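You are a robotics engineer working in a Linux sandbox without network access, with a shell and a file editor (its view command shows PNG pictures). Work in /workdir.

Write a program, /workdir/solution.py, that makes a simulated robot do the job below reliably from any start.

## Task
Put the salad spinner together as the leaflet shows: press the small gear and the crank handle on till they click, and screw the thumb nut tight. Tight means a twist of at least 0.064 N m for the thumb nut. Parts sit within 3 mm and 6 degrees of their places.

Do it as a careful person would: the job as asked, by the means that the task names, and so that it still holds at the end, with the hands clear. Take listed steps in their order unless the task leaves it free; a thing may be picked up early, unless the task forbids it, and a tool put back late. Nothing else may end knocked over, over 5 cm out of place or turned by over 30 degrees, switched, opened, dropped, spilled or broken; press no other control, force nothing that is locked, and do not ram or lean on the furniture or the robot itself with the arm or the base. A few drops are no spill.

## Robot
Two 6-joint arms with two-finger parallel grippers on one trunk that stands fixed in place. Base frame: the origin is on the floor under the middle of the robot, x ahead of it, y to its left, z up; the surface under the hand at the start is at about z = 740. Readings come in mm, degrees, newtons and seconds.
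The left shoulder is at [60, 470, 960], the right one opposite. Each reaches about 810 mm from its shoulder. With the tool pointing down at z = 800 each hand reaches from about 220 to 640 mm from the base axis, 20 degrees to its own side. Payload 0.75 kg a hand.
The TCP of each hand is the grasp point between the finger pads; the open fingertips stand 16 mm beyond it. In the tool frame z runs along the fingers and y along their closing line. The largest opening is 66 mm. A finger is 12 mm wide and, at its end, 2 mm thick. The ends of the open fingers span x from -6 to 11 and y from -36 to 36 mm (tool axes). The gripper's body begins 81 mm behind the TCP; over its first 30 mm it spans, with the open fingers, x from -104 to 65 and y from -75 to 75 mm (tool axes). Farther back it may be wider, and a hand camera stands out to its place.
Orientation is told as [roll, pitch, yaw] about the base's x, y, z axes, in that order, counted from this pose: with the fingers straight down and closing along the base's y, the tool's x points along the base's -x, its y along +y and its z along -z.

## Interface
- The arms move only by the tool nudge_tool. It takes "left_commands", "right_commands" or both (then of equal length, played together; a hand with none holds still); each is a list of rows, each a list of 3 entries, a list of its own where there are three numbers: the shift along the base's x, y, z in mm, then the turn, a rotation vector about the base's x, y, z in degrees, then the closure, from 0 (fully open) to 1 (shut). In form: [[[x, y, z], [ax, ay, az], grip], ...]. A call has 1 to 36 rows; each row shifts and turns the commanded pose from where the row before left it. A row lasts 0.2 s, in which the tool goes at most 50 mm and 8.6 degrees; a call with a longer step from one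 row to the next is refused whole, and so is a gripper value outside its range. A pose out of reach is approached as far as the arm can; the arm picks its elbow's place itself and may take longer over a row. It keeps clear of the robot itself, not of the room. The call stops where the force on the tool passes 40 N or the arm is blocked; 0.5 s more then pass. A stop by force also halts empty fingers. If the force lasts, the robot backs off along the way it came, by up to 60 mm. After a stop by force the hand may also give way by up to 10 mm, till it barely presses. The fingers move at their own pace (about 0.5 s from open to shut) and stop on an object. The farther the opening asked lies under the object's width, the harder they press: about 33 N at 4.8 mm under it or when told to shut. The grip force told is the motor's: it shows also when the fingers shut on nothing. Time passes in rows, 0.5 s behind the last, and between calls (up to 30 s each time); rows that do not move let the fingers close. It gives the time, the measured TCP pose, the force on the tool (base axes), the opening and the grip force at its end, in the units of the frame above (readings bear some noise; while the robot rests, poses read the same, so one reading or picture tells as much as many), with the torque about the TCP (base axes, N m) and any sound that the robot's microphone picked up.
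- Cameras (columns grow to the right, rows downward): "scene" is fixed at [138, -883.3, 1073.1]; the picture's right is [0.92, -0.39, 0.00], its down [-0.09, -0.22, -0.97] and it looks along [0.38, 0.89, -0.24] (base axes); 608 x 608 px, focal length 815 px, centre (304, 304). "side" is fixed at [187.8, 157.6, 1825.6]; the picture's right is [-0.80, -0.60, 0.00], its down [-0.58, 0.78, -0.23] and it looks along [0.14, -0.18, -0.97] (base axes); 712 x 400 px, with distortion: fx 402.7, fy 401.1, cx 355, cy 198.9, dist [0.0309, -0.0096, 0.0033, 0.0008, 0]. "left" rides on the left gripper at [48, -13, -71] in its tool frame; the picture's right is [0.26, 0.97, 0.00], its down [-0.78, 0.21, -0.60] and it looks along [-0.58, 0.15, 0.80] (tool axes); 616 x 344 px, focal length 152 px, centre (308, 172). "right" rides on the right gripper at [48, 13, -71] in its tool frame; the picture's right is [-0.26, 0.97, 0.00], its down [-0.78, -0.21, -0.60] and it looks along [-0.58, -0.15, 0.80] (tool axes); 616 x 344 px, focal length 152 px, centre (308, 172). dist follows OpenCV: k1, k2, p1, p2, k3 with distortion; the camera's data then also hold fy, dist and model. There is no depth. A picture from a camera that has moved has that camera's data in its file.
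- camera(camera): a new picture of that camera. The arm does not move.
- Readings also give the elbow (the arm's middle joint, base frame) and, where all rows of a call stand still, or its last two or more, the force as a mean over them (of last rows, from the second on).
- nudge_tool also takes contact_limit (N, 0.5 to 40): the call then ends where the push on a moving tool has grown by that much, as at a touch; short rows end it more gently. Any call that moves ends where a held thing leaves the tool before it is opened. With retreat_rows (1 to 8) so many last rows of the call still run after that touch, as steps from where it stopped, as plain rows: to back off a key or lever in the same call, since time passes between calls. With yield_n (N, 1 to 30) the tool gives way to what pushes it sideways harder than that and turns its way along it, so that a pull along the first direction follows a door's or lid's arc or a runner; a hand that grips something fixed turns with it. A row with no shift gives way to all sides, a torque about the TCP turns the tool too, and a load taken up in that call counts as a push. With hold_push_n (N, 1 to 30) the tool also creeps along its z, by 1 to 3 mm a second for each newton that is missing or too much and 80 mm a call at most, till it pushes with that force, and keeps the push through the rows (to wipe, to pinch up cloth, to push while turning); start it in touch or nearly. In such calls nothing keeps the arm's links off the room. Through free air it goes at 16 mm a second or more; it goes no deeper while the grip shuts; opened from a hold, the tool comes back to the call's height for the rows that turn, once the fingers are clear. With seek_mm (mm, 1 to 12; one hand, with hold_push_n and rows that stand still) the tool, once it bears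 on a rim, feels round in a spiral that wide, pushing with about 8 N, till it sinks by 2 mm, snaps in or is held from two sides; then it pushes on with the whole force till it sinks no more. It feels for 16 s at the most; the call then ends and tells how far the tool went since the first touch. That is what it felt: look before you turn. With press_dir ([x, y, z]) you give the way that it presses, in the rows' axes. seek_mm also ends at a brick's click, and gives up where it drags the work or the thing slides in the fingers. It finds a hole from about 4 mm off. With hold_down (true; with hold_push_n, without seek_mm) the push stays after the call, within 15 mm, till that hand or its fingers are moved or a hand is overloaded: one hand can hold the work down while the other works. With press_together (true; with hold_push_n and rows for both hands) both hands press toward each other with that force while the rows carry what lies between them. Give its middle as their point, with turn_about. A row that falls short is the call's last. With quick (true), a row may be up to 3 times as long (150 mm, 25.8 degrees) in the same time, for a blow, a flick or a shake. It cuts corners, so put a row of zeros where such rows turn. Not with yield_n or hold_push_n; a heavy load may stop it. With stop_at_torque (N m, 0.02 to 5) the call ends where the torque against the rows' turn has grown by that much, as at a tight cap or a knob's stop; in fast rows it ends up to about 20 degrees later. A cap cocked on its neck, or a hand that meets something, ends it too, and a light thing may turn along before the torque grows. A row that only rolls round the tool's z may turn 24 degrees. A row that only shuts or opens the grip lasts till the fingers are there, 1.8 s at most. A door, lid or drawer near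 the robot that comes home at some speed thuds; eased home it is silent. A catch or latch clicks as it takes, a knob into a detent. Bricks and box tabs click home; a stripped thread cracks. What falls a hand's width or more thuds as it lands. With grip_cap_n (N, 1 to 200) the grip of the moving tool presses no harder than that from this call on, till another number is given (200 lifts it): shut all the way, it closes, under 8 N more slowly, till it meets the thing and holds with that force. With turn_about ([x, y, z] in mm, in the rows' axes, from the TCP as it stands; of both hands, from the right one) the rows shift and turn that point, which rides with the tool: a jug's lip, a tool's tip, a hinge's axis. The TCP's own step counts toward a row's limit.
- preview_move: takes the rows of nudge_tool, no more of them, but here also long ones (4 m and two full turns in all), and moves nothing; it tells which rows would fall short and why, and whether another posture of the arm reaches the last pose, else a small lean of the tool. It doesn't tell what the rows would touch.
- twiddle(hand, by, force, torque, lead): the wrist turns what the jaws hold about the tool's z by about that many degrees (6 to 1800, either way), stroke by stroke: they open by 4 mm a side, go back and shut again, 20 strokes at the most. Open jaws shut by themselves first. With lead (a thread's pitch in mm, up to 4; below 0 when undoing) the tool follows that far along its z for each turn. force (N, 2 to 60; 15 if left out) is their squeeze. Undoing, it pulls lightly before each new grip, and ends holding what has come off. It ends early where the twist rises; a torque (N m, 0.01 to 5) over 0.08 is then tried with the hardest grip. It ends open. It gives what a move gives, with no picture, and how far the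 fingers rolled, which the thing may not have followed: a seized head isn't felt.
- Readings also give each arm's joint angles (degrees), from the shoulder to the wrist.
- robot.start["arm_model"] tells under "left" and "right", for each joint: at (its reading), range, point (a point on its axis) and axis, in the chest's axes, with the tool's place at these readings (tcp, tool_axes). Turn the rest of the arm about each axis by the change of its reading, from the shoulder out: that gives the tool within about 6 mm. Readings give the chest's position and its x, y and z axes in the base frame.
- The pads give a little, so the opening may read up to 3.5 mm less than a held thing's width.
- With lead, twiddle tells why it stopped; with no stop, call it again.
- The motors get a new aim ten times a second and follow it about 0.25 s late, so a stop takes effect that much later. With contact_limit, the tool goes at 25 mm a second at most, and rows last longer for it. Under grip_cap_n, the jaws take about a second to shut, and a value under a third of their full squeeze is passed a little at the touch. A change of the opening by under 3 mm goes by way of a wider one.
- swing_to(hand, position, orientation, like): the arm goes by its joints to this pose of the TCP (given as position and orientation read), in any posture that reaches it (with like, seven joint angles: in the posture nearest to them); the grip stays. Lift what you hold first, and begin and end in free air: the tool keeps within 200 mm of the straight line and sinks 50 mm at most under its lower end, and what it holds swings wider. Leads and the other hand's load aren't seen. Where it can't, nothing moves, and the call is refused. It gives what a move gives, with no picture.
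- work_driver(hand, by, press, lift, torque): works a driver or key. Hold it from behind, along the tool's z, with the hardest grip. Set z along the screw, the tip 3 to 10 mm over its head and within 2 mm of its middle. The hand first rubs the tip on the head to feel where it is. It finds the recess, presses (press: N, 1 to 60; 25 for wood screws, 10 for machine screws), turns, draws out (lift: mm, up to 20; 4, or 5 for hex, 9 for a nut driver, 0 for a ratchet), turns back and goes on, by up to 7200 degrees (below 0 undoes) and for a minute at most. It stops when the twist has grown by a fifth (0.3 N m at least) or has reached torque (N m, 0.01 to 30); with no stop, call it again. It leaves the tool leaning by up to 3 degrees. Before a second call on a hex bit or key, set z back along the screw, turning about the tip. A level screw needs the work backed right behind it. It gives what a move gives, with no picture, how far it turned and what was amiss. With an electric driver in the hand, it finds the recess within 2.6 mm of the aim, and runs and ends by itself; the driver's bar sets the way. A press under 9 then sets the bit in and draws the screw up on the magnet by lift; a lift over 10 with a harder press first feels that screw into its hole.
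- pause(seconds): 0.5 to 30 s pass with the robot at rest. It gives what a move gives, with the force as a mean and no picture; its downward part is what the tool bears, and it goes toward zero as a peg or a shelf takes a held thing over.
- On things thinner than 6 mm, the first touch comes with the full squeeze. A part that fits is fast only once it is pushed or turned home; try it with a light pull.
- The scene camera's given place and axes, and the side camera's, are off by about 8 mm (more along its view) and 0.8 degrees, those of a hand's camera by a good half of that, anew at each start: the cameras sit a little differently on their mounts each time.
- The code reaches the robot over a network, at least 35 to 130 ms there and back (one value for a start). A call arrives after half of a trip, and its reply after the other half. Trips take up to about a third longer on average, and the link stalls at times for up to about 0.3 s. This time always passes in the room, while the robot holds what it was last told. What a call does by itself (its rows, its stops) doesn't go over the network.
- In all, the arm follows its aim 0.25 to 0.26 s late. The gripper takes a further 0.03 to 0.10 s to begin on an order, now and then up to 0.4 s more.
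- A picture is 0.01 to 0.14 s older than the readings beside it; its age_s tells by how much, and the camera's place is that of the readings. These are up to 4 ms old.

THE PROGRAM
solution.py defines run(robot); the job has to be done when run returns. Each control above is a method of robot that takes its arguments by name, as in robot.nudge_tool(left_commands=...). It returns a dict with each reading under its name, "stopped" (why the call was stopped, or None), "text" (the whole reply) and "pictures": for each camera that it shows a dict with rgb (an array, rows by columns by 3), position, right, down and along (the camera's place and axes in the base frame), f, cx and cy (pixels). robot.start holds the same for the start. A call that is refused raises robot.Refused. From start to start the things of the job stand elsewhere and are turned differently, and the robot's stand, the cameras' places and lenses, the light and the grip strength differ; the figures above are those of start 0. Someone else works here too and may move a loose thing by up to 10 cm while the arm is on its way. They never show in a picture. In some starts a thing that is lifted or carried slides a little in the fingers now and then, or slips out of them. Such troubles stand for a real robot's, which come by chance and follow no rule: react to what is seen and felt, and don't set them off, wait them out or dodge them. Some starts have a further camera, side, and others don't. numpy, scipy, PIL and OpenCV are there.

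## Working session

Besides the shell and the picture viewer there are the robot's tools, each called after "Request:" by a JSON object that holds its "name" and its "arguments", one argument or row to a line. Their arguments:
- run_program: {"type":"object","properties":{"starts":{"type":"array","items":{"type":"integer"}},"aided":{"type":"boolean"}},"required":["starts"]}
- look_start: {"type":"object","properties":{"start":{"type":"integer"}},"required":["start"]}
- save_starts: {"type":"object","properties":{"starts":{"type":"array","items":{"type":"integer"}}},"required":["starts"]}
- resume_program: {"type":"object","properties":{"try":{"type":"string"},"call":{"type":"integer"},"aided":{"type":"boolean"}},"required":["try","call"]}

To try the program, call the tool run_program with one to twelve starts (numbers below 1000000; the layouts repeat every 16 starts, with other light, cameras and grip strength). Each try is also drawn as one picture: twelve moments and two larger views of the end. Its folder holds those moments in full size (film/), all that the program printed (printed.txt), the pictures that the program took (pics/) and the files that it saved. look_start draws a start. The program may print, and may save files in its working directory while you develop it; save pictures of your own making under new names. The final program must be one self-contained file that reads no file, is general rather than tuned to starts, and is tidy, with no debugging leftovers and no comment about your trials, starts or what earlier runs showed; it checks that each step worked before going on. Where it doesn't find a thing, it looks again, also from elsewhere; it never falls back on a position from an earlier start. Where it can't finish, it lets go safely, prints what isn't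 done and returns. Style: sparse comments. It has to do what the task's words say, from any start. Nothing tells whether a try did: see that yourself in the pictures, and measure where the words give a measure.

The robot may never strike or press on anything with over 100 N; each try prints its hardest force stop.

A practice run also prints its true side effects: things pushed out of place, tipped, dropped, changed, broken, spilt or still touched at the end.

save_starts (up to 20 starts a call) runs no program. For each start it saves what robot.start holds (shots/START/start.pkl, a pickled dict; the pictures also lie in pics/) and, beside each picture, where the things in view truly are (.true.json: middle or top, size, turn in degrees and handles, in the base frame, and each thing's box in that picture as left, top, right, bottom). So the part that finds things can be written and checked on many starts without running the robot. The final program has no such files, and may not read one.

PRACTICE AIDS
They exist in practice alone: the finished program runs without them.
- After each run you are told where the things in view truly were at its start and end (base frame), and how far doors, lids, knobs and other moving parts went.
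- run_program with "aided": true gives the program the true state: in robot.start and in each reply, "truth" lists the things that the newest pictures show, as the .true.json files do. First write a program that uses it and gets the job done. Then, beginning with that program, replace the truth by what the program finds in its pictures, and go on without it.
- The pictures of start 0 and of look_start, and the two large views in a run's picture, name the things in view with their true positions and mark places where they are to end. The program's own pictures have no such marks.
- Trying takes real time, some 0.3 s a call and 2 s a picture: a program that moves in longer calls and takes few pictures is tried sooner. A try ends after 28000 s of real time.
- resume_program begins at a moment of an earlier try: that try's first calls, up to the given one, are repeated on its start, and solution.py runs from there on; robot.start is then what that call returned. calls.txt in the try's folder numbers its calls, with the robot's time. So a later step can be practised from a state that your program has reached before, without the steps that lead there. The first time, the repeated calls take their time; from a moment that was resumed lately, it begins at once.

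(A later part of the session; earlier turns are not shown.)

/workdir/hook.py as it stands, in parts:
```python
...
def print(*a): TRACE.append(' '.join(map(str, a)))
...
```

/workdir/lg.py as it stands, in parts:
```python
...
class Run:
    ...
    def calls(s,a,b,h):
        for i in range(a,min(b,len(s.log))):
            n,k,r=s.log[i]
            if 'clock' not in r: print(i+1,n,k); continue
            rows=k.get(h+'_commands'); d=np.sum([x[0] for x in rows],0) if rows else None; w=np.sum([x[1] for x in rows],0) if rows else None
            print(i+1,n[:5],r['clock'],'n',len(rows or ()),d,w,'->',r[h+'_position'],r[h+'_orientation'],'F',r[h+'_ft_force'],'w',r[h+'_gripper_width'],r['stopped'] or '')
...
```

```bash
cd /workdir && sed -n 305,385p src/50_job.py; cat runs/036_start45/trace.txt | cut -c1-260 | tail -90
```

```text
    def level_turn(self, arm, p):
        """The held part's turn with which it lies level at p and the tool looks away from the shoulder."""
        return spin(heading(arm.part_pose().R[:, 0]) + heading(p - arm.shoulder) - tool_yaw(arm.pose[1]))

    def measure_held(self, arm, view):
        name = arm.holds
        if arm.width < 0.5 * WIDTHS[name]:
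            raise Failed(f"the {name} has slipped out of the fingers")
        guess = Pose(view.p + view.R @ arm.held.p, view.R @ arm.held.R)
        start = slide(HELD[name], view, guess, {"wheel": range(-16, 17, 2), "gear": range(-15, 15, 5)}.get(name, (0,)),
                      (-15, -9, 0, 9, 15) if name == "handle" else (0,))
        pose = fit(HELD[name], [view], start, (3, 2, 1.5), (3, 1, 3), (1.0, 1.5 if name in SMALL else 3.0),
                   3.0 if name in ("gear", "wheel") else 0.01, spin(tool_yaw(view.R)))
        pose = pose if pose.support > (0.1 if name == "basket" else 0.33) else guess
        arm.held = Pose(view.R.T @ (pose.p - view.p), view.R.T @ pose.R, pose.support)
        view.hide([pose.p + solid @ pose.R.T for solid in SHAPES[name].solids])
        return pose

    def release(self, arm):
        name, pose = arm.holds, arm.part_pose()
        arm.grip(WIDTHS[name] + 14)
        self.parts[name], arm.holds = pose, None
        arm.rise(max(30, pose.p[2] + HEIGHTS[name] + 28 - arm.pose[0][2]))

    def free_place(self, arm, name):
        """An even place in easy reach of that arm, clear of the other parts and of the spinner."""
        table, radius = self.table, FACES[name][0]
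        room = np.min([table.distance(pose.p) - FACES[other][0] for other, pose in self.parts.items() if other != name], 0)
        room -= radius + 20 * (name == "wheel")
        apart = np.minimum(*(elbow_room(table.cells - p) for p in (self.spot, self.parts["bowl"].p))) - radius
        reach, lack = table.distance(arm.shoulder), lambda have, want: np.maximum(want - have, 0)
        cost = (table.distance(self.parts[name].p) / 20 + lack(room, 70) + 30 * lack(room, 25) + 12 * lack(apart, 8)
                + lack(table.margin - radius, 35) + 30 * lack(table.margin - radius, 12) + lack(500, reach) / 4)
        if lies(self.parts[name]):
            cost += lack(room, 160) + np.abs(reach - 440)
        usable = ((reach > 260) & (reach < 580) & (table.cells[..., 0] > table.front + radius + 10)
                  & (np.abs(table.cells[..., 1]) < 470))
        return table.best(np.where(usable, cost, np.inf), name)

    def choose_arm(self, name, target=None):
        """The arm that can take the part, and bring it to the target, with the least lean."""
        options = []
        for side, arm in self.arms.items():
            lean = 0 if target is None else self.lean_for(arm, target + 35 * UP, REACH - 15)
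            cost, _, R = self.plan_grasp(arm, name, lean)
            if R is not None:
                options.append((cost + 12 * (side == "left"), side, lean, tilt_of(R @ DOWN)))
        if not options:
            self.search(name)
            raise Failed(f"the {name} is out of reach")
        _, side, lean, needed = min(options)
        return self.take(side), lean, needed

    def put_aside(self, arm):
        """Sets a large part back, and a small one on a free place; a fallen one upright if the grip allows it."""
        name, self.link.snapped = arm.holds, False
        for _ in range(3):
            p = self.free_place(arm, name) if name in SMALL else self.parts[name].p
            Q = self.level_turn(arm, p) if name in SMALL else spin(heading(self.parts[name].R[:, 0]))
            if lies(self.parts[name]) and tilt_of(arm.tool_pose(p, Q)[1] @ DOWN) > 55:
                p, Q = p + LYING_HEIGHT * UP, spin(heading(p - arm.shoulder)) @ LYING
            self.carry(arm, p + 70 * UP, Q)
            view = arm.look()
            self.measure_held(arm, view)
            if not self.review(view, p):
                break
        arm.lower(*arm.tool_pose(p + 2 * UP, Q))
        arm.push(*arm.tool_pose(p - 4 * UP, Q), 0.0, 3.0)
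        self.release(arm)

    def set_aside(self, name):
        arm = self.choose_arm(name)[0]
        self.pick(arm, name, 0)
        self.put_aside(arm)

    # ------------------------------------------------------------ making room

    def choose_spot(self):
        """Where on the bare table both arms can work on the spinner."""
        table, bowl = self.table, self.parts["bowl"].p
 21 survey: bowl(0.1,-0.4,0.8) basket(1.5,1.4,-0.6) disc(1.4,-0.3,0.2) lid(-1.7,-2.6,0.1) wheel(-1.3,-2.2,-1.6) gear(-0.7,0.1,-1.5) nut(-1.6,-2.5,-2.1) handle(-1.7,-1.5,-0.8) front 272 
    l[0.1,-0.3,0.4,-0.7,-1.2,-1.0] lens -0.5,3.2,-2.1 -0.0,-0.1,-0.6 r[0.5,0.3,-0.2,-2.4,0.6,0.9] lens -2.6,-1.1,-1.6 0.5,-0.2,-0.4
== 0 at call 21 clock 36.9 pics 10 cpu 25 wall 95
 25 inspect: bowl (516.7,111.7,741.9 y0 t0.3 s0.99/240) T(514,110 z740 y91 t0)
 25 choose_spot: 352.0,84.0,740.0
 36 pick: gear (299.0,-43.0,743.8 y23 t0.1 s0.75/67) r lean0 q6 29 str494 w31.2 held 4.0,-0.0,18.2 T(300,-42 z768 y-7 t0)
 36 free_place: 300.0,-364.0,740.0
 47 push: 0.0 (298.4,-363.2,738.6 y17 t0.1) T(299,-362 z740 y-13 t0) F7
 49 put_aside: r lean0 q6 -1 str266 (284.3,-176.5,743.2 y-0 t0.1 s1.00/35) T(286,-175 z744 y-106 t0)
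 53 inspect: bowl (516.7,111.8,742.1 y-0 t0.2 s1.00/241) T(514,110 z740 y91 t0)
 65 lower: BLOCKED 0.1,-2.0,2.3
 69 inspect: bowl (350.6,81.1,741.6 y-0 t1.1 s0.99/238) T(348,79 z740 y90 t0)
== 1 at call 69 clock 117.7 pics 16 cpu 28 wall 196
 71 inspect: bowl (350.8,81.4,740.9 y-0 t0.9 s1.00/245) T(348,79 z740 y90 t0)
 81 pick: basket (356.1,461.4,744.4 y0 t0.5 s0.93/136) l lean0 q6 -1 str303 w23.7 held 4.9,-0.0,29.3 T(355,461 z768 y-89 t0)
 84 measure: gap 101.4 off 0.4,1.9 held 3.6,0.1,30.7 s0.31 w23.7 (351.3,83.6,851.5 y-51 t0.5) T(348,81 z852 y-140 t1) F-1
 85 bowl_change: 0.000
 90 measure: gap 24.1 off -0.1,1.6 held 3.7,0.0,30.7 s0.31 w23.7 (350.9,83.3,774.2 y-51 t0.3) T(347,81 z775 y-140 t0) F2
 95 dip: (349.9,82.8,763.3 y-51 t0.1) T(347,80 z765 y-140 t0) F1
 101 push: 0.0 (351.7,80.8,748.0 y-51 t0.1) T(348,78 z749 y-140 t0) F-1
 102 measure: gap -1.7 off 0.7,-1.0 held 3.7,0.1,30.7 s0.34 w23.7 (351.7,80.8,748.0 y-51 t0.2) T(348,78 z749 y-140 t0) F-1
 105 push: 4 (351.9,80.6,747.3 y-51 t0.1) T(348,78 z749 y-140 t0) F2
 110 seated: True (350.4,80.1,749.3 y-0 t0.4 s0.98/206) rel -0.5,-1.5,-0.6 T(348,78 z749 y-140 t0)
== 2 at call 110 clock 158.6 pics 24 cpu 30 wall 261
 112 inspect: basket (350.7,79.9,749.5 y-0 t0.3 s0.99/208) T(348,78 z749 y-140 t0)
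 122 pick: disc (511.8,361.2,743.8 y0 t0.2 s1.00/187) l lean0 q6 -1 str471 w10.9 held 2.3,0.0,26.1 T(513,358 z770 y-89 t0)
 125 measure: gap 47.3 off -0.3,2.6 held 2.1,-0.2,26.5 s0.95 w10.9 (350.6,82.8,854.6 y-40 t0.3) T(348,80 z856 y-129 t0) F-1
 126 bowl_change: 0.000
 130 measure: gap 14.2 off 0.4,-0.1 held 2.3,-0.1,26.5 s1.00 w10.9 (351.3,80.2,821.9 y-40 t0.4) T(348,78 z822 y-129 t1) F2
 133 dip: (350.8,80.9,809.9 y-40 t0.1) T(348,78 z811 y-129 t0) F1
 136 push: 0.0 (351.6,79.8,805.5 y-40 t0.3) T(349,77 z807 y-128 t0) F-0
 137 measure: gap -1.8 off 0.7,-0.3 held 2.4,-0.1,26.5 s1.00 w10.9 (351.5,79.9,805.5 y-40 t0.5) T(349,77 z807 y-128 t0) F-0
 140 push: 4 (351.8,79.6,805.5 y-40 t0.5) T(349,77 z807 y-128 t0) F0
 145 seated: True (350.5,80.1,805.8 y-0 t0.3 s1.00/212) rel -0.3,-0.1,-1.7 T(349,77 z807 y-128 t0)
== 3 at call 145 clock 191.1 pics 32 cpu 32 wall 314
 149 inspect: disc (348.0,75.8,806.8 y0 t0.3 s0.98/187) T(349,77 z807 y-128 t0)
 160 pick: lid (500.0,-111.8,741.9 y-81 t0.1 s0.85/139) r lean18 q6 109 str582 w29.4 held 8.5,0.0,27.5 T(502,-110 z769 y-91 t0)
 163 measure: gap 57.9 off -0.6,-1.2 held 7.4,-0.0,26.9 s0.75 w29.3 (347.6,74.4,877.9 y42 t3.3) T(349,78 z872 y32 t3) F-0
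 164 bowl_change: 0.000
 167 measure: gap 36.3 off -0.8,-1.5 held 7.4,0.1,26.9 s0.74 w29.3 (347.4,74.1,856.7 y42 t0.3) T(348,76 z854 y32 t1) F-1
 170 dip: (347.6,76.5,850.9 y42 t0.2) T(348,79 z850 y32 t0) F1
 176 push: 0.0 (348.7,76.3,842.6 y42 t0.1) T(349,79 z841 y33 t1) F-3
 177 measure: gap 22.9 off 0.5,0.7 held 7.4,0.1,27.0 s0.76 w29.3 (348.7,76.3,842.6 y42 t0.1) T(349,79 z841 y33 t1) F-3
 187 push: 4 (349.3,76.7,820.3 y42 t0.2) T(350,79 z819 y32 t0) F-4
 188 measure: gap 0.3 off 1.2,1.0 held 7.3,-0.1,26.9 s0.68 w29.3 (349.4,76.7,820.3 y42 t0.6) T(350,79 z819 y32 t0) F-4
 193 seated: True (349.4,76.4,819.8 y26 t0.7 s0.90/180) rel 1.3,0.7,-0.0 T(350,79 z820 y32 t0)
== 4 at call 193 clock 241.5 pics 41 cpu 34 wall 404
 197 inspect: lid (352.3,80.6,818.8 y26 t0.3 s0.93/239) T(350,79 z820 y32 t0)
 220 inspect: lid (279.9,30.6,818.5 y10 t0.6 s0.92/232) T(277,29 z820 y11 t0)
 222 inspect: lid (279.6,30.9,818.8 y10 t0.6 s0.93/236) T(277,29 z820 y11 t0)
   [236] stopped in row 4 (left hand): the arm was blocked; the commanded pose is now the measured one
   [238] stopped in row 7 (left hand): the arm was blocked; the commanded pose is now the measured one
 245 inspect: lid (269.0,7.1,818.3 y-10 t0.7 s0.90/229) T(267,5 z820 y-14 t0)
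 247 inspect: lid (268.7,7.4,818.4 y-12 t0.7 s0.90/230) T(267,5 z820 y-14 t0)
   [261] stopped in row 3 (left hand): the arm was blocked; the commanded pose is now the measured one
   [263] stopped in row 6 (left hand): the arm was blocked; the commanded pose is now the measured one
 268 inspect: lid (273.0,1.0,818.1 y-46 t0.6 s0.92/233) T(271,-2 z820 y-48 t0)
 270 inspect: lid (273.0,0.4,818.3 y-46 t0.5 s0.92/234) T(271,-2 z820 y-48 t0)
   [285] stopped in row 4 (left hand): the arm was blocked; the commanded pose is now the measured one
 292 inspect: lid (273.5,-0.9,818.3 y-62 t0.7 s0.92/234) T(272,-4 z820 y-65 t0)
Trouble: the lid could not be turned.
 296 inspect: lid (270.8,-5.2,819.9 y-64 t0.8 s0.90/198) T(272,-4 z820 y-65 t0)
   [313] stopped in row 3 (right hand): the arm was blocked; the commanded pose is now the measured one
 317 inspect: lid (270.2,-6.7,820.1 y-82 t0.7 s0.94/239) T(271,-5 z820 y-82 t0)
 317 turn_lid: (270.2,-6.7,820.1 y-82 t0.7 s0.94/239) T(271,-5 z820 y-82 t0)
 319 inspect: lid (270.2,-6.7,820.4 y-82 t0.8 s0.92/220) T(271,-5 z820 y-82 t0)
 330 lower: BLOCKED 1.4,0.9,2.4
 332 pick: gear (305.8,-396.1,739.2 y25 t0.1 s0.89/79) r lean0 q6 1 str260 w34.2 held 5.3,-0.0,19.8 T(305,-398 z760 y-3 t1)
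   [333] heard: thud
   [334] heard: thud
Trouble: the gear has slipped out of the fingers.
 336 turn_lid: (270.2,-6.7,820.4 y-82 t0.8 s0.92/220) T(285,171 z738 y-48 t2)
Trouble: the lid is nowhere to be seen.
 380 turn_lid: (270.2,-6.7,820.4 y-82 t0.8 s0.92/220) T(285,171 z738 y-48 t2)
Trouble: the lid is nowhere to be seen.
 425 turn_lid: (270.2,-6.7,820.4 y-82 t0.8 s0.92/220) T(285,171 z738 y-48 t2)
Trouble: the lid is nowhere to be seen.
 470 turn_lid: (270.2,-6.7,820.4 y-82 t0.8 s0.92/220) T(285,171 z738 y-48 t2)
Trouble: the lid is nowhere to be seen.
NOT DONE press the small gear on
```

```bash
cd /workdir && cat hook.py; cat x9.py; cat lg.py; ls runs/036_start45 | head -30
```

```text
# ================================================================ dev hooks
import pickle, base64, traceback, time
np.set_printoptions(precision=2, suppress=True, linewidth=220)
TRACE = []
_print = print
def print(*a): TRACE.append(' '.join(map(str, a)))
LOG, FITS, STATES, TRUTH, BASE = [], [], {}, {}, [0]
_call, _look, _fit = Link.call, Arm.look, fit
KNOWN = ('left_', 'right_', 'chest', 'clock', 'taken', 'stops so far', 'left joints', 'right joints')
def call(self, name, **k):
    r = _call(self, name, **k)
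    LOG.append((name, k, {a: b for a, b in r.items() if a != 'pictures'}))
    for t in r.get('truth', []): TRUTH[t['name'].split()[-1]] = t
    for l in r['text'].splitlines():
        if not l.startswith(KNOWN): print(f'   [{len(LOG)}] {l[:170]}')
    return r
Link.call = call
_vinit = View.__init__
VIEWS = []
def vinit(self, arm, picture, width):
    _vinit(self, arm, picture, width); self.index = len(VIEWS); self.call = len(LOG)
    VIEWS.append(dict(side=arm.side, call=len(LOG), width=width, picture={**{a: b for a, b in picture.items() if a != 'rgb'}, 'png': cv2.imencode('.png', np.ascontiguousarray(picture['rgb']))[1]}, truth=dict(TRUTH)))
View.__init__ = vinit
def fit(shape, views, guess, *a, **k):
    r = _fit(shape, views, guess, *a, **k); v = views[0]
    name = next((n for D in (SHAPES, HELD) for n, s in D.items() if s is shape), "stud" if shape is STUD_TIP else '?')
    FITS.append(dict(view=v.index, name=name, guess=(guess.p, guess.R), args=(a, k), result=(r.p, r.R, r.support, r.count), hidden=v.hidden,
                     arm=(v.arm.offset.copy(), v.arm.lens, v.arm.gain, v.arm.bias), by=traceback.extract_stack()[-2].name, by2=traceback.extract_stack()[-3].name))
    return r
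def freeze(o):
    if isinstance(o, Pose): return ('Pose', dict(o.__dict__))
    if isinstance(o, Table): return ('Table', {a: b for a, b in o.__dict__.items() if a not in ('cells', 'margin')} | {'tray': cv2.imencode('.png', o.tray)[1]})
    if isinstance(o, dict): return {a: freeze(b) for a, b in o.items()}
    return o
def thaw(o):
    if isinstance(o, tuple) and len(o) == 2 and isinstance(o[0], str) and o[0] == 'Pose':
        p = Pose([0, 0, 0]); p.__dict__.update(o[1]); return p
    if isinstance(o, tuple) and len(o) == 2 and isinstance(o[0], str) and o[0] == 'Table':
        t = Table.__new__(Table); t.__dict__.update(o[1]); t.tray = cv2.imdecode(t.tray, 0)
        t.cells = np.dstack([*(np.indices(t.SIZE) * t.STEP + t.CORNER[:, None, None]), np.zeros(t.SIZE)])
        t.margin = sum(cv2.distanceTransform(m, cv2.DIST_L2, 5) for m in (t.tray, 1 - t.tray)) * t.STEP
        return t
    if isinstance(o, dict): return {a: thaw(b) for a, b in o.items()}
    return o
def mark(job, tag):
    STATES[tag] = pickle.dumps(dict(call=len(LOG)+BASE[0], job={a: freeze(b) for a, b in job.__dict__.items() if a not in ('link', 'arms', 'calibration', 'views')},
        arms={s: {a: freeze(b) for a, b in m.__dict__.items() if a != 'link'} for s, m in job.arms.items()},
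        sight=[(s[0].side,) + tuple(s[1:]) for s in job.calibration.sightings]))
    print(f'== {tag} at call {len(LOG)+BASE[0]} clock {job.link.reading["clock"]} pics {len(VIEWS)} cpu {time.process_time():.0f} wall {time.time()-T0:.0f}')
def restore(job, blob):
    d = pickle.loads(base64.b64decode(blob)); job.__dict__.update(thaw(d['job'])); BASE[0] = d['call']
    for s, m in job.arms.items(): m.__dict__.update(thaw(d['arms'][s]))
    job.calibration.sightings = [(job.arms[s[0]],) + tuple(s[1:]) for s in d['sight']]
def dump():
    open('trace.txt', 'w').write('\n'.join(TRACE) + '\n'); _print([l[:60] for l in TRACE if l.startswith(('Trouble', 'NOT'))])
    pickle.dump(dict(log=LOG, fits=FITS, views=VIEWS, states=STATES), open('log.pkl', 'wb'))
def tr(name):
    t = TRUTH.get(name)
    return f"T({t['centre'][0]:.0f},{t['centre'][1]:.0f} z{t['foot_top_z'][0]:.0f} y{t['yaw']:.0f} t{t['tilt']})" if t and 'tilt' in t else ''
def v3(p): return ','.join(f'{x:.1f}' for x in p)
def ps(p): return f'({v3(p.p)} y{heading(p.R[:, 0]):.0f} t{tilt_of(p.R):.1f}' + (f' s{p.support:.2f}/{p.count})' if p.count else ')') if p else 'None'

def after(cls, name, say):
    inner = getattr(cls, name)
    def outer(self, *a, **k):
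        r = inner(self, *a, **k); text = say(self, r, *a, **k)
        if text: print(f' {len(LOG)+BASE[0]} {name}: {text}')
        return r
    setattr(cls, name, outer)
def ori_s(arm): p, R = arm.pose; return f'{arm.side[0]} lean{tilt_of(R @ DOWN):.0f} q6 {arm.twist:.0f} str{arm.stretch(p, R):.0f}'
def part_s(arm): return f'{ps(arm.part_pose())} {tr(arm.holds)} F{arm.read("ft_force")[2]:.0f}' if arm.holds else ''
def survey_s(j, r):
    err = lambda n, p: v3(p.at(9.9 * (n == 'wheel')) - flat(TRUTH[n]['centre'], TRUTH[n]['foot_top_z'][0])) if n in TRUTH else v3(p.p)
    return ' '.join(f'{n}({err(n, p)})' for n, p in j.parts.items()) + f' front {j.table.front:.0f} ' + '\n    ' + ' '.join(f'{s[0]}[{v3(a.offset)}] lens {v3(a.lens[0] - mount(s)[0])} {v3(rotvec(a.lens[1].T @ mount(s)[1]))}' for s, a in j.arms.items())
after(Job, 'survey', survey_s)
after(Job, 'choose_spot', lambda j, r: v3(r))
after(Job, 'search', lambda j, r, n: f'{n} {ps(r)} {tr(n)}')
after(Job, 'inspect', lambda j, r, arm, n: f'{n} {ps(j.parts[n])} {tr(n)}')
after(Job, 'pick', lambda j, r, arm, n, lean: f'{n} {ps(j.parts[n])} {ori_s(arm)} w{arm.width} held {v3(arm.held.p)} {tr(n)}')
after(Job, 'measure', lambda j, r, arm: f'gap {r:.1f} off {v3((arm.part_pose().p - j.entry(arm.holds))[:2])} held {v3(arm.held.p)} s{[f for f in FITS if f["name"] == arm.holds][-1]["result"][2]:.2f} w{arm.width} {part_s(arm)}' + (f' on {ps(j.parts[SEATS[arm.holds].parent])}' if arm.holds in SMALL else ''))
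after(Job, 'bowl_change', lambda j, r, b: f'{r:.3f}')
after(Job, 'find_nut', lambda j, r, v: f'{ps(j.parts["nut"])} {tr("nut")}')
after(Job, 'release', lambda j, r, arm: '')
after(Job, 'free_place', lambda j, r, arm, n: v3(r))
after(Job, 'review', lambda j, r, v, p: 'MOVED ' + ' '.join(f'{n}{v3(q.p)}' for n, q in j.parts.items()) if r else '')
after(Job, 'seated', lambda j, r, arm, n: f'{r} {ps(j.parts[n])} rel {v3(j.parts[n].p - j.parts[SEATS[n].parent].at(SEATS[n].x, SEATS[n].home))} {tr(n)}')
after(Arm, 'push', lambda arm, r, p, R, force, *a: f'{force} {part_s(arm)}')
after(Arm, 'dip', lambda arm, r, d: part_s(arm))
after(Arm, 'lower', lambda arm, r, p, R: '' if r else f'BLOCKED {v3(arm.pose[0] - p)}')
after(Arm, 'roll', lambda arm, r, a, *b, **k: '' if a <= 0 else f'{a:.0f} tcp {v3(arm.pose[0])} q6 {arm.twist:.0f} T{arm.read("torque")[2]} F{arm.read("ft_force")[2]:.0f} w{arm.width} {tr("nut")} {tr("lid")}')
def whole(j, first=0, last=99):
    j.next = getattr(j, 'next', first)
    for i, (words, step) in enumerate(j.steps()):
        if j.next <= i <= last:
            if not j.attempt(step): print('NOT DONE', words); break
            j.next = i + 1; mark(j, str(i))
    j.attempt(j.clear_hands)
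TRIES = 3; T0 = time.time()
def run(robot):
    for t in robot.start.get('truth', []): TRUTH[t['name'].split()[-1]] = t
    j=Job(robot)
    if STATE: restore(j,STATE)
    try: go(j)
    except Exception: print(traceback.format_exc()); _print('CRASH')
    dump()
def go(j): whole(j)
from dev import *
def ori(o): return Rotation.from_euler('xyz',o,degrees=True).as_matrix()@DOWN
class Run:
    def __init__(s,tag):
        s.dir=glob.glob(f'/workdir/runs/{tag}*/')[0]; s.d=pickle.load(open(s.dir+'log.pkl','rb')); s.log=s.d['log']; s.fits=s.d['fits']; s.cache={}
    def view(s,i,arm=None,hidden=()):
        r=s.d['views'][i]; a=FakeArm(r['side'])
        if arm is None: arm=next((f['arm'] for f in s.fits[::-1] if f['view']==i),None) or next(f['arm'] for f in s.fits[::-1] if s.d['views'][f['view']]['side']==r['side'])
        a.offset,a.lens,a.gain,a.bias=arm
        pic=dict(r['picture']); pic['rgb']=cv2.imdecode(pic['png'],1); v=View(a,pic,r['width']); v.hide(hidden); v.truth=r['truth']; v.call=r['call']; return v
    def calls(s,a,b,h):
        for i in range(a,min(b,len(s.log))):
            n,k,r=s.log[i]
            if 'clock' not in r: print(i+1,n,k); continue
            rows=k.get(h+'_commands'); d=np.sum([x[0] for x in rows],0) if rows else None; w=np.sum([x[1] for x in rows],0) if rows else None
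            print(i+1,n[:5],r['clock'],'n',len(rows or ()),d,w,'->',r[h+'_position'],r[h+'_orientation'],'F',r[h+'_ft_force'],'w',r[h+'_gripper_width'],r['stopped'] or '')
    def show(s,sel,n=5,size=380,name='a'):
        ims=[]
        for f in sel:
            v=s.view(f['view'],f['arm'],f['hidden']); p,R,su,c=f['result']
            ims.append(draw(v,STUD_TIP if f['name']=='stud' else SHAPES[f['name']],Pose(p,R),size,text=f"v{f['view']} {f['name']} {f['by']} {su:.2f}/{c}"))
        sheet(ims,n,name)
    def pics(s,idx,n=3,k=1,name='a'):
        sheet([cv2.resize(cv2.imdecode(s.d['views'][i]['picture']['png'],1)[...,::-1],None,fx=k,fy=k,interpolation=cv2.INTER_CUBIC) for i in idx],n,name)
calls.txt
film
film.png
log.pkl
pics
printed.txt
solution.py
trace.txt
```

View /workdir/runs/036_start45/film.png

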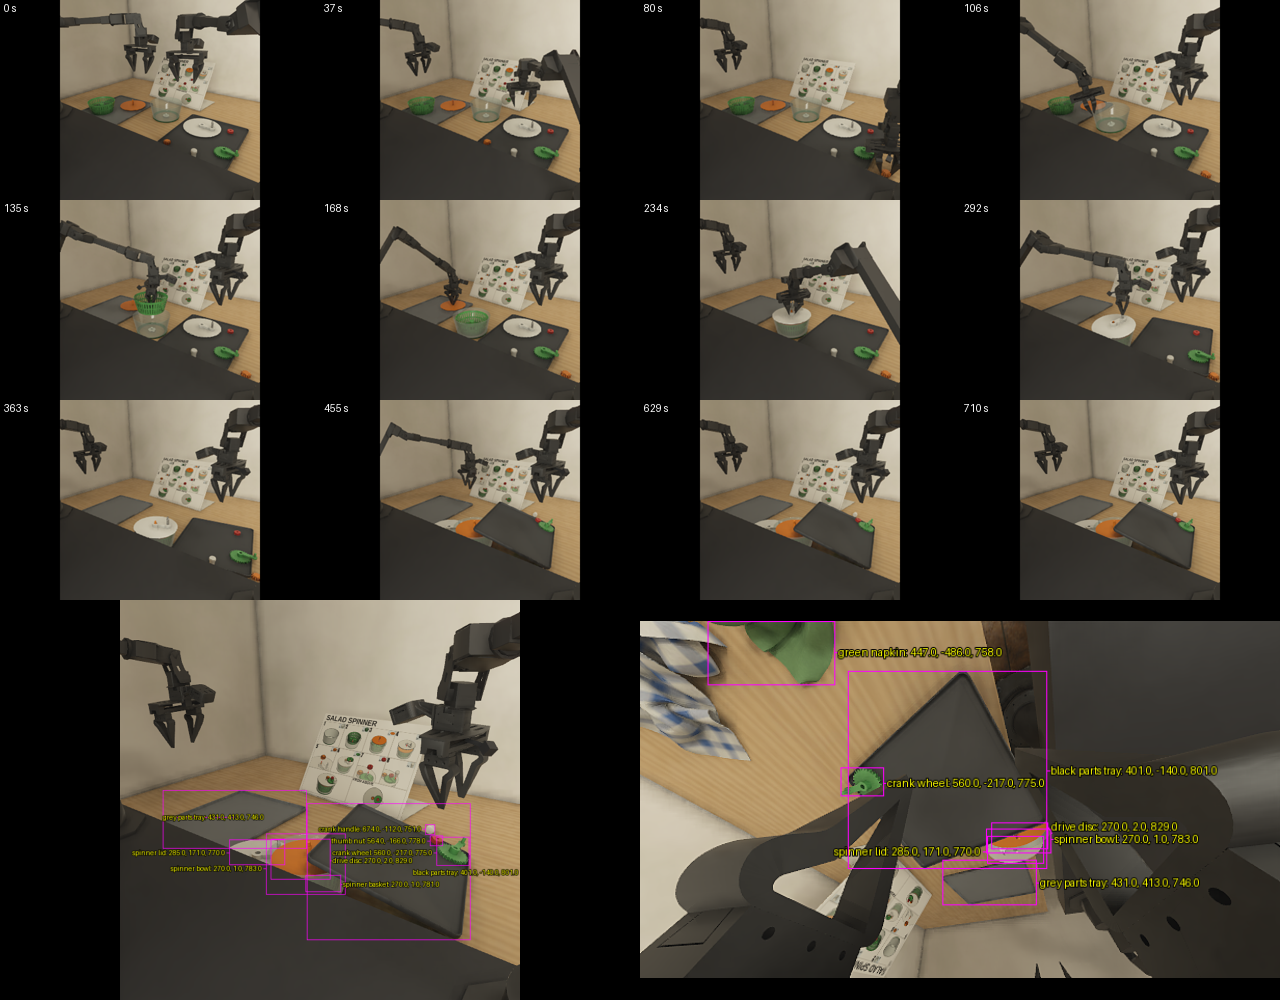

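```bash
cd /workdir && cat runs/036_start45/printed.txt | cut -c1-300 | tail -30; python3 -c "
from lg import *
r=Run('036_start45'); r.calls(317,338,'right')
for i,v in enumerate(r.d['views']):
    if 300<v['call']<345: print(i,v['side'],v['call'],{k:(t['centre'],t.get('foot_top_z')) for k,t in v['truth'].items() if k in ('gear','lid','bowl','tray')})
"
```

```text
['Trouble: the lid could not be turned.', 'Trouble: the gear has slipped out of the fingers.', 'Trouble: the lid is nowhere to be seen.', 'Trouble: the lid is nowhere to be seen.', 'Trouble: the lid is nowhere to be seen.', 'Trouble: the lid is nowhere to be seen.', 'NOT DONE press the small gear on
318 nudge 388.5 n 1 [ 4.51 -0.72 18.09] [ 1.58 -1.07 -0.51] -> [263.1, -15.6, 919.2] [2.2, -0.9, 65.3] F [-0.6, -0.8, -4.3] w 66.1 
319 camera {'camera': 'right'}
320 nudge 391.4 n 9 [  33.8  -343.55  -11.56] [ -0.63   0.3  -41.91] -> [297.0, -355.5, 923.0] [2.2, -2.1, 23.3] F [5.0, 1.8, 0.9] w 66.1 
321 nudge 393.1 n 5 [   2.     -5.76 -128.11] [-1.95  1.85 -0.68] -> [301.1, -362.3, 800.9] [1.2, -0.8, 22.7] F [1.9, 1.3, 3.2] w 66.1 
322 camera {'camera': 'right'}
323 nudge 395.0 n 5 [  3.91   5.56 122.07] [ 1.41 -1.08  0.76] -> [301.1, -359.6, 913.6] [2.0, -0.8, 22.9] F [0.6, -0.1, -4.8] w 66.1 
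324 nudge 396.0 n 2 [  2.8  -33.76  -2.1 ] [-0.29  0.78 -7.46] -> [307.7, -390.0, 915.3] [2.1, -0.4, 15.9] F [4.9, 1.0, -1.8] w 66.1 
325 nudge 397.6 n 5 [  -0.07   -4.1  -120.35] [-0.98  0.17 -0.62] -> [308.1, -394.1, 799.9] [1.2, -0.5, 15.0] F [1.2, -0.1, 2.6] w 66.1 
326 camera {'camera': 'right'}
327 nudge 398.7 n 1 [  0.46   2.14 -17.91] [ 0.09 -0.2   0.14] -> [308.7, -393.6, 782.3] [1.3, -0.8, 14.9] F [0.8, -0.9, 2.6] w 49.0 
328 nudge 399.7 n 2 [  6.63   1.12 -12.81] [-0.17 -0.74  0.03] -> [308.9, -393.6, 766.5] [0.9, -0.6, 15.0] F [-3.6, -0.7, 3.1] w 49.0 
329 nudge 400.6 n 1 [ 0.3  -1.69 -5.32] [ 0.15 -0.   -0.35] -> [309.5, -393.3, 761.7] [0.9, -0.7, 15.1] F [-3.7, -1.4, 2.7] w 49.0 
330 nudge 401.4 n 1 [-4.97 -2.3  -5.05] [-0.14  0.59 -0.18] -> [310.9, -393.3, 760.4] [1.0, -1.2, 15.2] F [-1.9, -0.5, 13.5] w 49.0 
331 nudge 407.2 n 2 [0. 0. 0.] [0. 0. 0.] -> [312.0, -393.6, 760.2] [1.2, -1.5, 13.7] F [-0.4, 0.4, 18.9] w 34.3 
332 nudge 408.6 n 4 [ 7.65  3.12 31.69] [ 0.54 -1.38  0.18] -> [309.3, -394.8, 781.6] [1.1, -0.7, 13.3] F [0.5, 0.2, -8.1] w 34.2 
333 nudge 410.6 n 6 [ -3.52   3.05 144.08] [1.03 0.26 1.06] -> [311.8, -392.9, 924.1] [1.9, -0.7, 14.4] F [2.2, -0.4, -7.6] w 33.7 
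334 nudge 414.5 n 16 [-44.66 392.89  -5.07] [ 0.74  0.97 51.09] -> [267.7, -0.3, 920.8] [2.6, -1.4, 66.9] F [-4.1, -8.5, -1.5] w 0.0 
335 nudge 415.3 n 1 [  4.38  -3.47 -26.42] [-0.46 -0.19 -2.09] -> [271.9, -0.4, 900.3] [2.4, -1.4, 65.2] F [0.4, 1.3, 3.3] w 0.0 
336 camera {'camera': 'right'}
337 nudge 416.9 n 1 [ 1.32  3.8  37.1 ] [ 2.12 -0.95  0.16] -> [273.1, 1.3, 915.4] [2.4, -1.4, 65.3] F [-0.2, 1.4, -3.6] w 65.8 
338 nudge 417.9 n 2 [-14.22 -20.24  -3.42] [-1.04  0.31  0.27] -> [261.7, -17.3, 919.2] [2.4, -1.5, 65.2] F [5.1, 11.0, -0.1] w 65.8 
52 right 317 {'bowl': ([270.0, -5.0, 783.0], [740.0, 826.0]), 'lid': ([271.0, -5.0, 847.0], [820.0, 874.0]), 'gear': ([307.0, -394.0, 747.0], [740.0, 754.0]), 'tray': ([431.0, -204.0, 746.0], [740.0, 752.0])}
53 right 319 {'bowl': ([270.0, -5.0, 783.0], [740.0, 826.0]), 'lid': ([271.0, -5.0, 847.0], [820.0, 874.0]), 'gear': ([307.0, -394.0, 747.0], [740.0, 754.0]), 'tray': ([431.0, -204.0, 746.0], [740.0, 752.0])}
54 right 322 {'bowl': ([270.0, -5.0, 783.0], [740.0, 826.0]), 'lid': ([271.0, -5.0, 847.0], [820.0, 874.0]), 'gear': ([307.0, -394.0, 747.0], [740.0, 754.0]), 'tray': ([431.0, 413.0, 746.0], [740.0, 752.0])}
55 right 326 {'bowl': ([270.0, -5.0, 783.0], [740.0, 826.0]), 'lid': ([271.0, -5.0, 847.0], [820.0, 874.0]), 'gear': ([307.0, -394.0, 747.0], [740.0, 754.0]), 'tray': ([431.0, 413.0, 746.0], [740.0, 752.0])}
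56 right 336 {'bowl': ([270.0, 1.0, 783.0], [740.0, 826.0]), 'lid': ([285.0, 171.0, 770.0], [738.0, 802.0]), 'gear': ([-45.0, -1755.0, 16.0], [-1.0, 33.0]), 'tray': ([431.0, 413.0, 746.0], [740.0, 752.0])}
57 right 339 {'bowl': ([270.0, 1.0, 783.0], [740.0, 826.0]), 'lid': ([285.0, 171.0, 770.0], [738.0, 802.0]), 'gear': ([-82.0, -2563.0, 16.0], [-7.0, 39.0]), 'tray': ([431.0, 413.0, 746.0], [740.0, 752.0])}
58 right 341 {'bowl': ([270.0, 1.0, 783.0], [740.0, 826.0]), 'lid': ([285.0, 171.0, 770.0], [738.0, 802.0]), 'gear': ([-90.0, -2629.0, 16.0], [-3.0, 36.0]), 'tray': ([431.0, 413.0, 746.0], [740.0, 752.0])}
```

```bash
cd /workdir && python3 -c "
from lg import *
r=Run('036_start45')
last=None
for i,(n,k,x) in enumerate(r.log[:335]):
    for t in x.get('truth',[]):
        if 'black' in t['name'] or 'gear' in t['name']:
            s=(t['name'],tuple(t['centre']),t.get('yaw'))
            if s not in (last or []): print(i+1,s,t.get('size')); last=(last or [])+[s]
" | head -30; cat runs/036_start48/trace.txt | cut -c1-230 | tail -60
```

```text
1 ('small gear', (300.0, -42.0, 751.0), -7.0) [33.0, 33.0, 14.0]
1 ('black parts tray', (440.0, -155.0, 746.0), -90.0) [300.0, 340.0, 12.0]
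35 ('small gear', (300.0, -41.0, 751.0), -7.0) [33.0, 33.0, 14.0]
36 ('small gear', (300.0, -42.0, 775.0), -7.0) [33.0, 33.0, 14.0]
37 ('small gear', (300.0, -41.0, 864.0), -7.0) [33.0, 33.0, 14.0]
38 ('small gear', (301.0, -359.0, 875.0), -14.0) [33.0, 33.0, 14.0]
39 ('small gear', (302.0, -363.0, 819.0), -14.0) [33.0, 33.0, 14.0]
41 ('small gear', (301.0, -363.0, 779.0), -13.0) [33.0, 33.0, 14.0]
42 ('small gear', (300.0, -364.0, 761.0), -13.0) [33.0, 33.0, 14.0]
43 ('small gear', (302.0, -363.0, 755.0), -13.0) [33.0, 33.0, 14.0]
44 ('small gear', (301.0, -361.0, 750.0), -13.0) [33.0, 33.0, 14.0]
45 ('small gear', (299.0, -362.0, 747.0), -13.0) [33.0, 33.0, 14.0]
205 ('black parts tray', (440.0, -157.0, 746.0), -90.0) [300.0, 340.0, 12.0]
206 ('black parts tray', (439.0, -160.0, 746.0), -89.0) [300.0, 340.0, 12.0]
207 ('black parts tray', (435.0, -176.0, 746.0), -86.0) [300.0, 340.0, 12.0]
209 ('black parts tray', (435.0, -177.0, 746.0), -86.0) [300.0, 340.0, 12.0]
210 ('black parts tray', (433.0, -181.0, 746.0), -85.0) [300.0, 340.0, 12.0]
212 ('small gear', (300.0, -363.0, 747.0), -13.0) [33.0, 33.0, 14.0]
212 ('black parts tray', (433.0, -183.0, 746.0), -84.0) [300.0, 340.0, 12.0]
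229 ('small gear', (301.0, -368.0, 747.0), -11.0) [33.0, 33.0, 14.0]
229 ('black parts tray', (433.0, -186.0, 746.0), -84.0) [300.0, 340.0, 12.0]
230 ('small gear', (303.0, -377.0, 747.0), -7.0) [33.0, 33.0, 14.0]
230 ('black parts tray', (431.0, -192.0, 746.0), -82.0) [300.0, 340.0, 12.0]
231 ('small gear', (303.0, -378.0, 747.0), -7.0) [33.0, 33.0, 14.0]
231 ('black parts tray', (431.0, -193.0, 746.0), -82.0) [300.0, 340.0, 12.0]
232 ('small gear', (304.0, -381.0, 747.0), -7.0) [33.0, 33.0, 14.0]
232 ('black parts tray', (431.0, -195.0, 746.0), -82.0) [300.0, 340.0, 12.0]
233 ('small gear', (305.0, -383.0, 747.0), -6.0) [33.0, 33.0, 14.0]
233 ('black parts tray', (431.0, -196.0, 746.0), -81.0) [300.0, 340.0, 12.0]
235 ('small gear', (305.0, -385.0, 747.0), -6.0) [33.0, 33.0, 14.0]
 460 roll: 300 tcp 265.3,-87.5,885.5 q6 149 T0.01 F0 w26.2 T(269,-90 z866 y-78 t0) T(274,-40 z820 y-96 t0)
 465 roll: 300 tcp 265.7,-88.3,885.3 q6 150 T0.03 F0 w26.0 T(269,-91 z865 y-17 t0) T(275,-41 z819 y-96 t0)
 470 roll: 300 tcp 265.0,-88.3,885.0 q6 149 T0.03 F0 w26.1 T(269,-91 z864 y44 t0) T(276,-41 z819 y-98 t0)
   [475] stopped in row 7 (right hand): the torque grew by the amount asked; the commanded pose is now the measured one
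 475 roll: 300 tcp 265.7,-88.7,885.2 q6 -59 T-0.12 F-0 w24.4 T(266,-84 z863 y-37 t0) T(276,-34 z819 y-102 t0)
 478 find_nut: (262.7,-82.4,863.3 y0 t0.0 s0.78/47) T(266,-84 z863 y-37 t0)
 482 roll: 2 tcp 262.7,-82.1,884.3 q6 -59 T0.13 F12 w26.7 T(266,-83 z863 y-38 t0) T(277,-34 z819 y-102 t0)
 483 roll: 2 tcp 262.7,-82.0,883.9 q6 -56 T0.15 F12 w26.7 T(266,-83 z863 y-40 t0) T(277,-34 z819 y-102 t0)
 484 roll: 2 tcp 262.7,-81.9,883.9 q6 -54 T0.22 F9 w26.5 T(266,-83 z863 y-41 t0) T(277,-34 z819 y-102 t0)
 489 inspect: wheel (262.4,-82.6,841.0 y-115 t0.1 s0.72/144) T(262,-93 z841 y-116 t0)
 489 find_nut: (262.2,-82.4,862.9 y-0 t0.0 s0.94/44) T(266,-84 z863 y-42 t0)
== 8 at call 489 clock 606.8 pics 74 cpu 57 wall 1147
 491 inspect: wheel (262.3,-82.5,841.1 y-115 t0.1 s0.74/159) T(262,-93 z841 y-116 t0)
 500 pick: handle (564.6,-411.6,745.4 y-0 t0.1 s1.00/49) r lean1 q6 1 str512 w22.3 held 3.3,-0.0,27.7 T(569,-414 z770 y145 t0)
Trouble INJECT handle at 169/434 -> T(459,-321 z737 y144 t83)
Trouble: injected.
 509 inspect: wheel (262.8,-82.7,841.0 y-115 t0.2 s0.74/156) T(262,-93 z841 y-116 t0)
 515 search: handle (813.1,-548.4,741.9 y-0 t0.0 s0.53/10) T(459,-321 z737 y144 t83)
Trouble: the handle is out of the right arm's reach.
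 520 search: handle (464.6,-305.7,752.7 y140 t82.9 s0.98/45) T(459,-321 z737 y144 t83)
Trouble: the handle is out of reach.
 529 pick: handle (465.8,-307.5,753.9 y140 t82.9 s0.98/53) r lean35 q6 59 str317 w22.0 held 20.3,0.0,23.8 T(457,-321 z760 y144 t83)
 529 free_place: 472.0,-316.0,744.0
   [534] right hand out of reach, approached as far as the arm can: row 4 (row 4: joint 4, 6 at its end (1 is at the shoulder); short by 11.0 mm and 3.0 degrees)
   [536] right hand out of reach, approached as far as the arm can: row 1 (row 1: joint 4, 6 at its end (1 is at the shoulder); short by 11.0 mm and 3.0 degrees)
   [538] right hand out of reach, approached as far as the arm can: row 1 (row 1: joint 4, 6 at its end (1 is at the shoulder); short by 8.0 mm and 4.0 degrees)
   [540] right hand out of reach, approached as far as the arm can: row 1 (row 1: joint 4, 6 at its end (1 is at the shoulder); short by 10.0 mm and 4.0 degrees)
 541 push: 0.0 (475.4,-313.5,748.8 y-70 t3.8) T(479,-314 z749 y-38 t4) F-3
 543 put_aside: r lean48 q6 162 str296 (475.4,-313.5,748.8 y-70 t3.8) T(479,-317 z744 y-39 t0)
 546 inspect: wheel (262.1,-82.3,841.4 y-115 t0.1 s0.75/164) T(262,-93 z841 y-116 t0)
 555 pick: handle (474.8,-314.3,745.5 y0 t0.0 s1.00/47) r lean0 q6 1 str448 w22.0 held 4.1,-0.0,27.5 T(479,-316 z769 y-39 t0)
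 558 measure: gap 35.4 off 0.3,0.5 held 1.7,-0.0,32.2 s0.45 w22.0 (241.1,-125.8,899.1 y42 t2.5) T(244,-128 z903 y3 t0) F-1 on (261.8,-83.0,841.8 y-116 t0.3 s0.84/43)
 561 measure: gap 35.1 off -2.9,-3.9 held 6.5,0.4,21.3 s0.80 w22.0 (238.5,-130.1,898.1 y42 t3.2) T(244,-128 z890 y3 t3) F3 on (262.0,-82.6,841.3 y-115 t0.4 s0.89/47)
 566 dip: (241.4,-126.1,878.3 y42 t2.6) T(247,-125 z867 y1 t20) F9
 575 push: 0.0 (242.8,-122.7,858.5 y41 t0.5) T(247,-124 z851 y-20 t75) F7
 576 measure: gap -1.2 off -0.2,-0.8 held 11.4,-0.2,18.6 s0.57 w22.1 (241.2,-127.0,861.6 y41 t5.6) T(247,-124 z851 y-20 t75) F7 on (262.0,-82.6,841.3 y-115 t0.4 s0.89/47)
 583 push: 16 (241.5,-124.0,859.2 y41 t0.6) T(247,-122 z852 y-21 t77) F8
 588 seated: False (248.7,-106.8,860.6 y0 t0.1 s0.68/30) rel 7.4,19.3,-2.4 T(253,-109 z856 y-26 t84)
 590 seated: False (248.7,-107.0,860.8 y0 t0.1 s0.66/29) rel 7.3,19.1,-2.1 T(253,-109 z856 y-26 t84)
Trouble: the handle is not in its place.
 592 inspect: wheel (263.6,-81.3,841.0 y-118 t0.1 s0.67/130) T(263,-91 z841 y-119 t0)
 600 pick: handle (249.6,-105.8,859.8 y0 t0.1 s0.51/25) r lean0 q6 1 str441 w22.3 held 3.6,0.0,26.7 T(253,-108 z882 y-26 t84)
 604 measure: gap 44.0 off -3.3,-8.7 held 11.7,-0.0,22.9 s0.42 w22.3 (236.6,-131.7,906.9 y-0 t9.3) T(244,-126 z900 y-26 t84) F1 on (263.1,-81.0,841.1 y-119 t0.1 s0.79/30)
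 608 measure: gap 24.9 off -0.5,2.2 held 11.2,0.0,21.0 s0.44 w22.3 (238.7,-122.0,887.4 y-0 t0.1) T(245,-118 z877 y-21 t75) F3 on (263.0,-81.9,841.3 y-120 t0.9 s0.76/52)
 612 dip: (239.1,-123.1,876.8 y0 t1.2) T(245,-119 z868 y-24 t81) F5
 617 push: 0.0 (241.6,-119.6,863.1 y0 t1.0) T(248,-115 z856 y-49 t129) F5
 618 measure: gap 4.7 off 7.4,11.7 held 4.3,-2.4,17.9 s0.48 w22.3 (246.6,-115.1,867.3 y-1 t9.0) T(248,-115 z856 y-49 t129) F5 on (262.9,-84.1,842.0 y-119 t1.4 s0.80/56)
 625 push: 16 (246.2,-111.4,865.8 y-0 t0.8) T(248,-112 z856 y-51 t132) F6
Trouble: the handle sits askew in the fingers.
 627 free_place: 312.0,-212.0,744.0
 638 push: 0.0 (310.4,-212.1,739.1 y-22 t0.1) T(312,-215 z745 y-75 t154) F-2
 640 put_aside: r lean15 q6 -7 str405 (310.4,-212.1,739.1 y-22 t0.1) T(319,-210 z744 y-77 t180)
 643 inspect: wheel (262.5,-81.9,841.2 y-118 t0.1 s0.77/166) T(262,-92 z841 y-118 t0)
 652 pick: handle (316.1,-208.6,742.2 y-0 t0.1 s0.62/30) r lean0 q6 0 str370 w21.6 held 4.2,-0.0,28.0 T(318,-209 z767 y-77 t172)
Trouble: the handle sits askew in the fingers.
NOT DONE press the crank handle on
 656 free_place: 316.0,-208.0,744.0
 663 lower: BLOCKED 0.4,1.0,3.0
 665 push: 0.0 (317.1,-206.2,749.1 y-1 t0.5) T(322,-205 z743 y-77 t172) F8
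 667 put_aside: r lean1 q6 2 str375 (317.1,-206.2,749.1 y-1 t0.5) T(325,-207 z744 y-77 t180)
```

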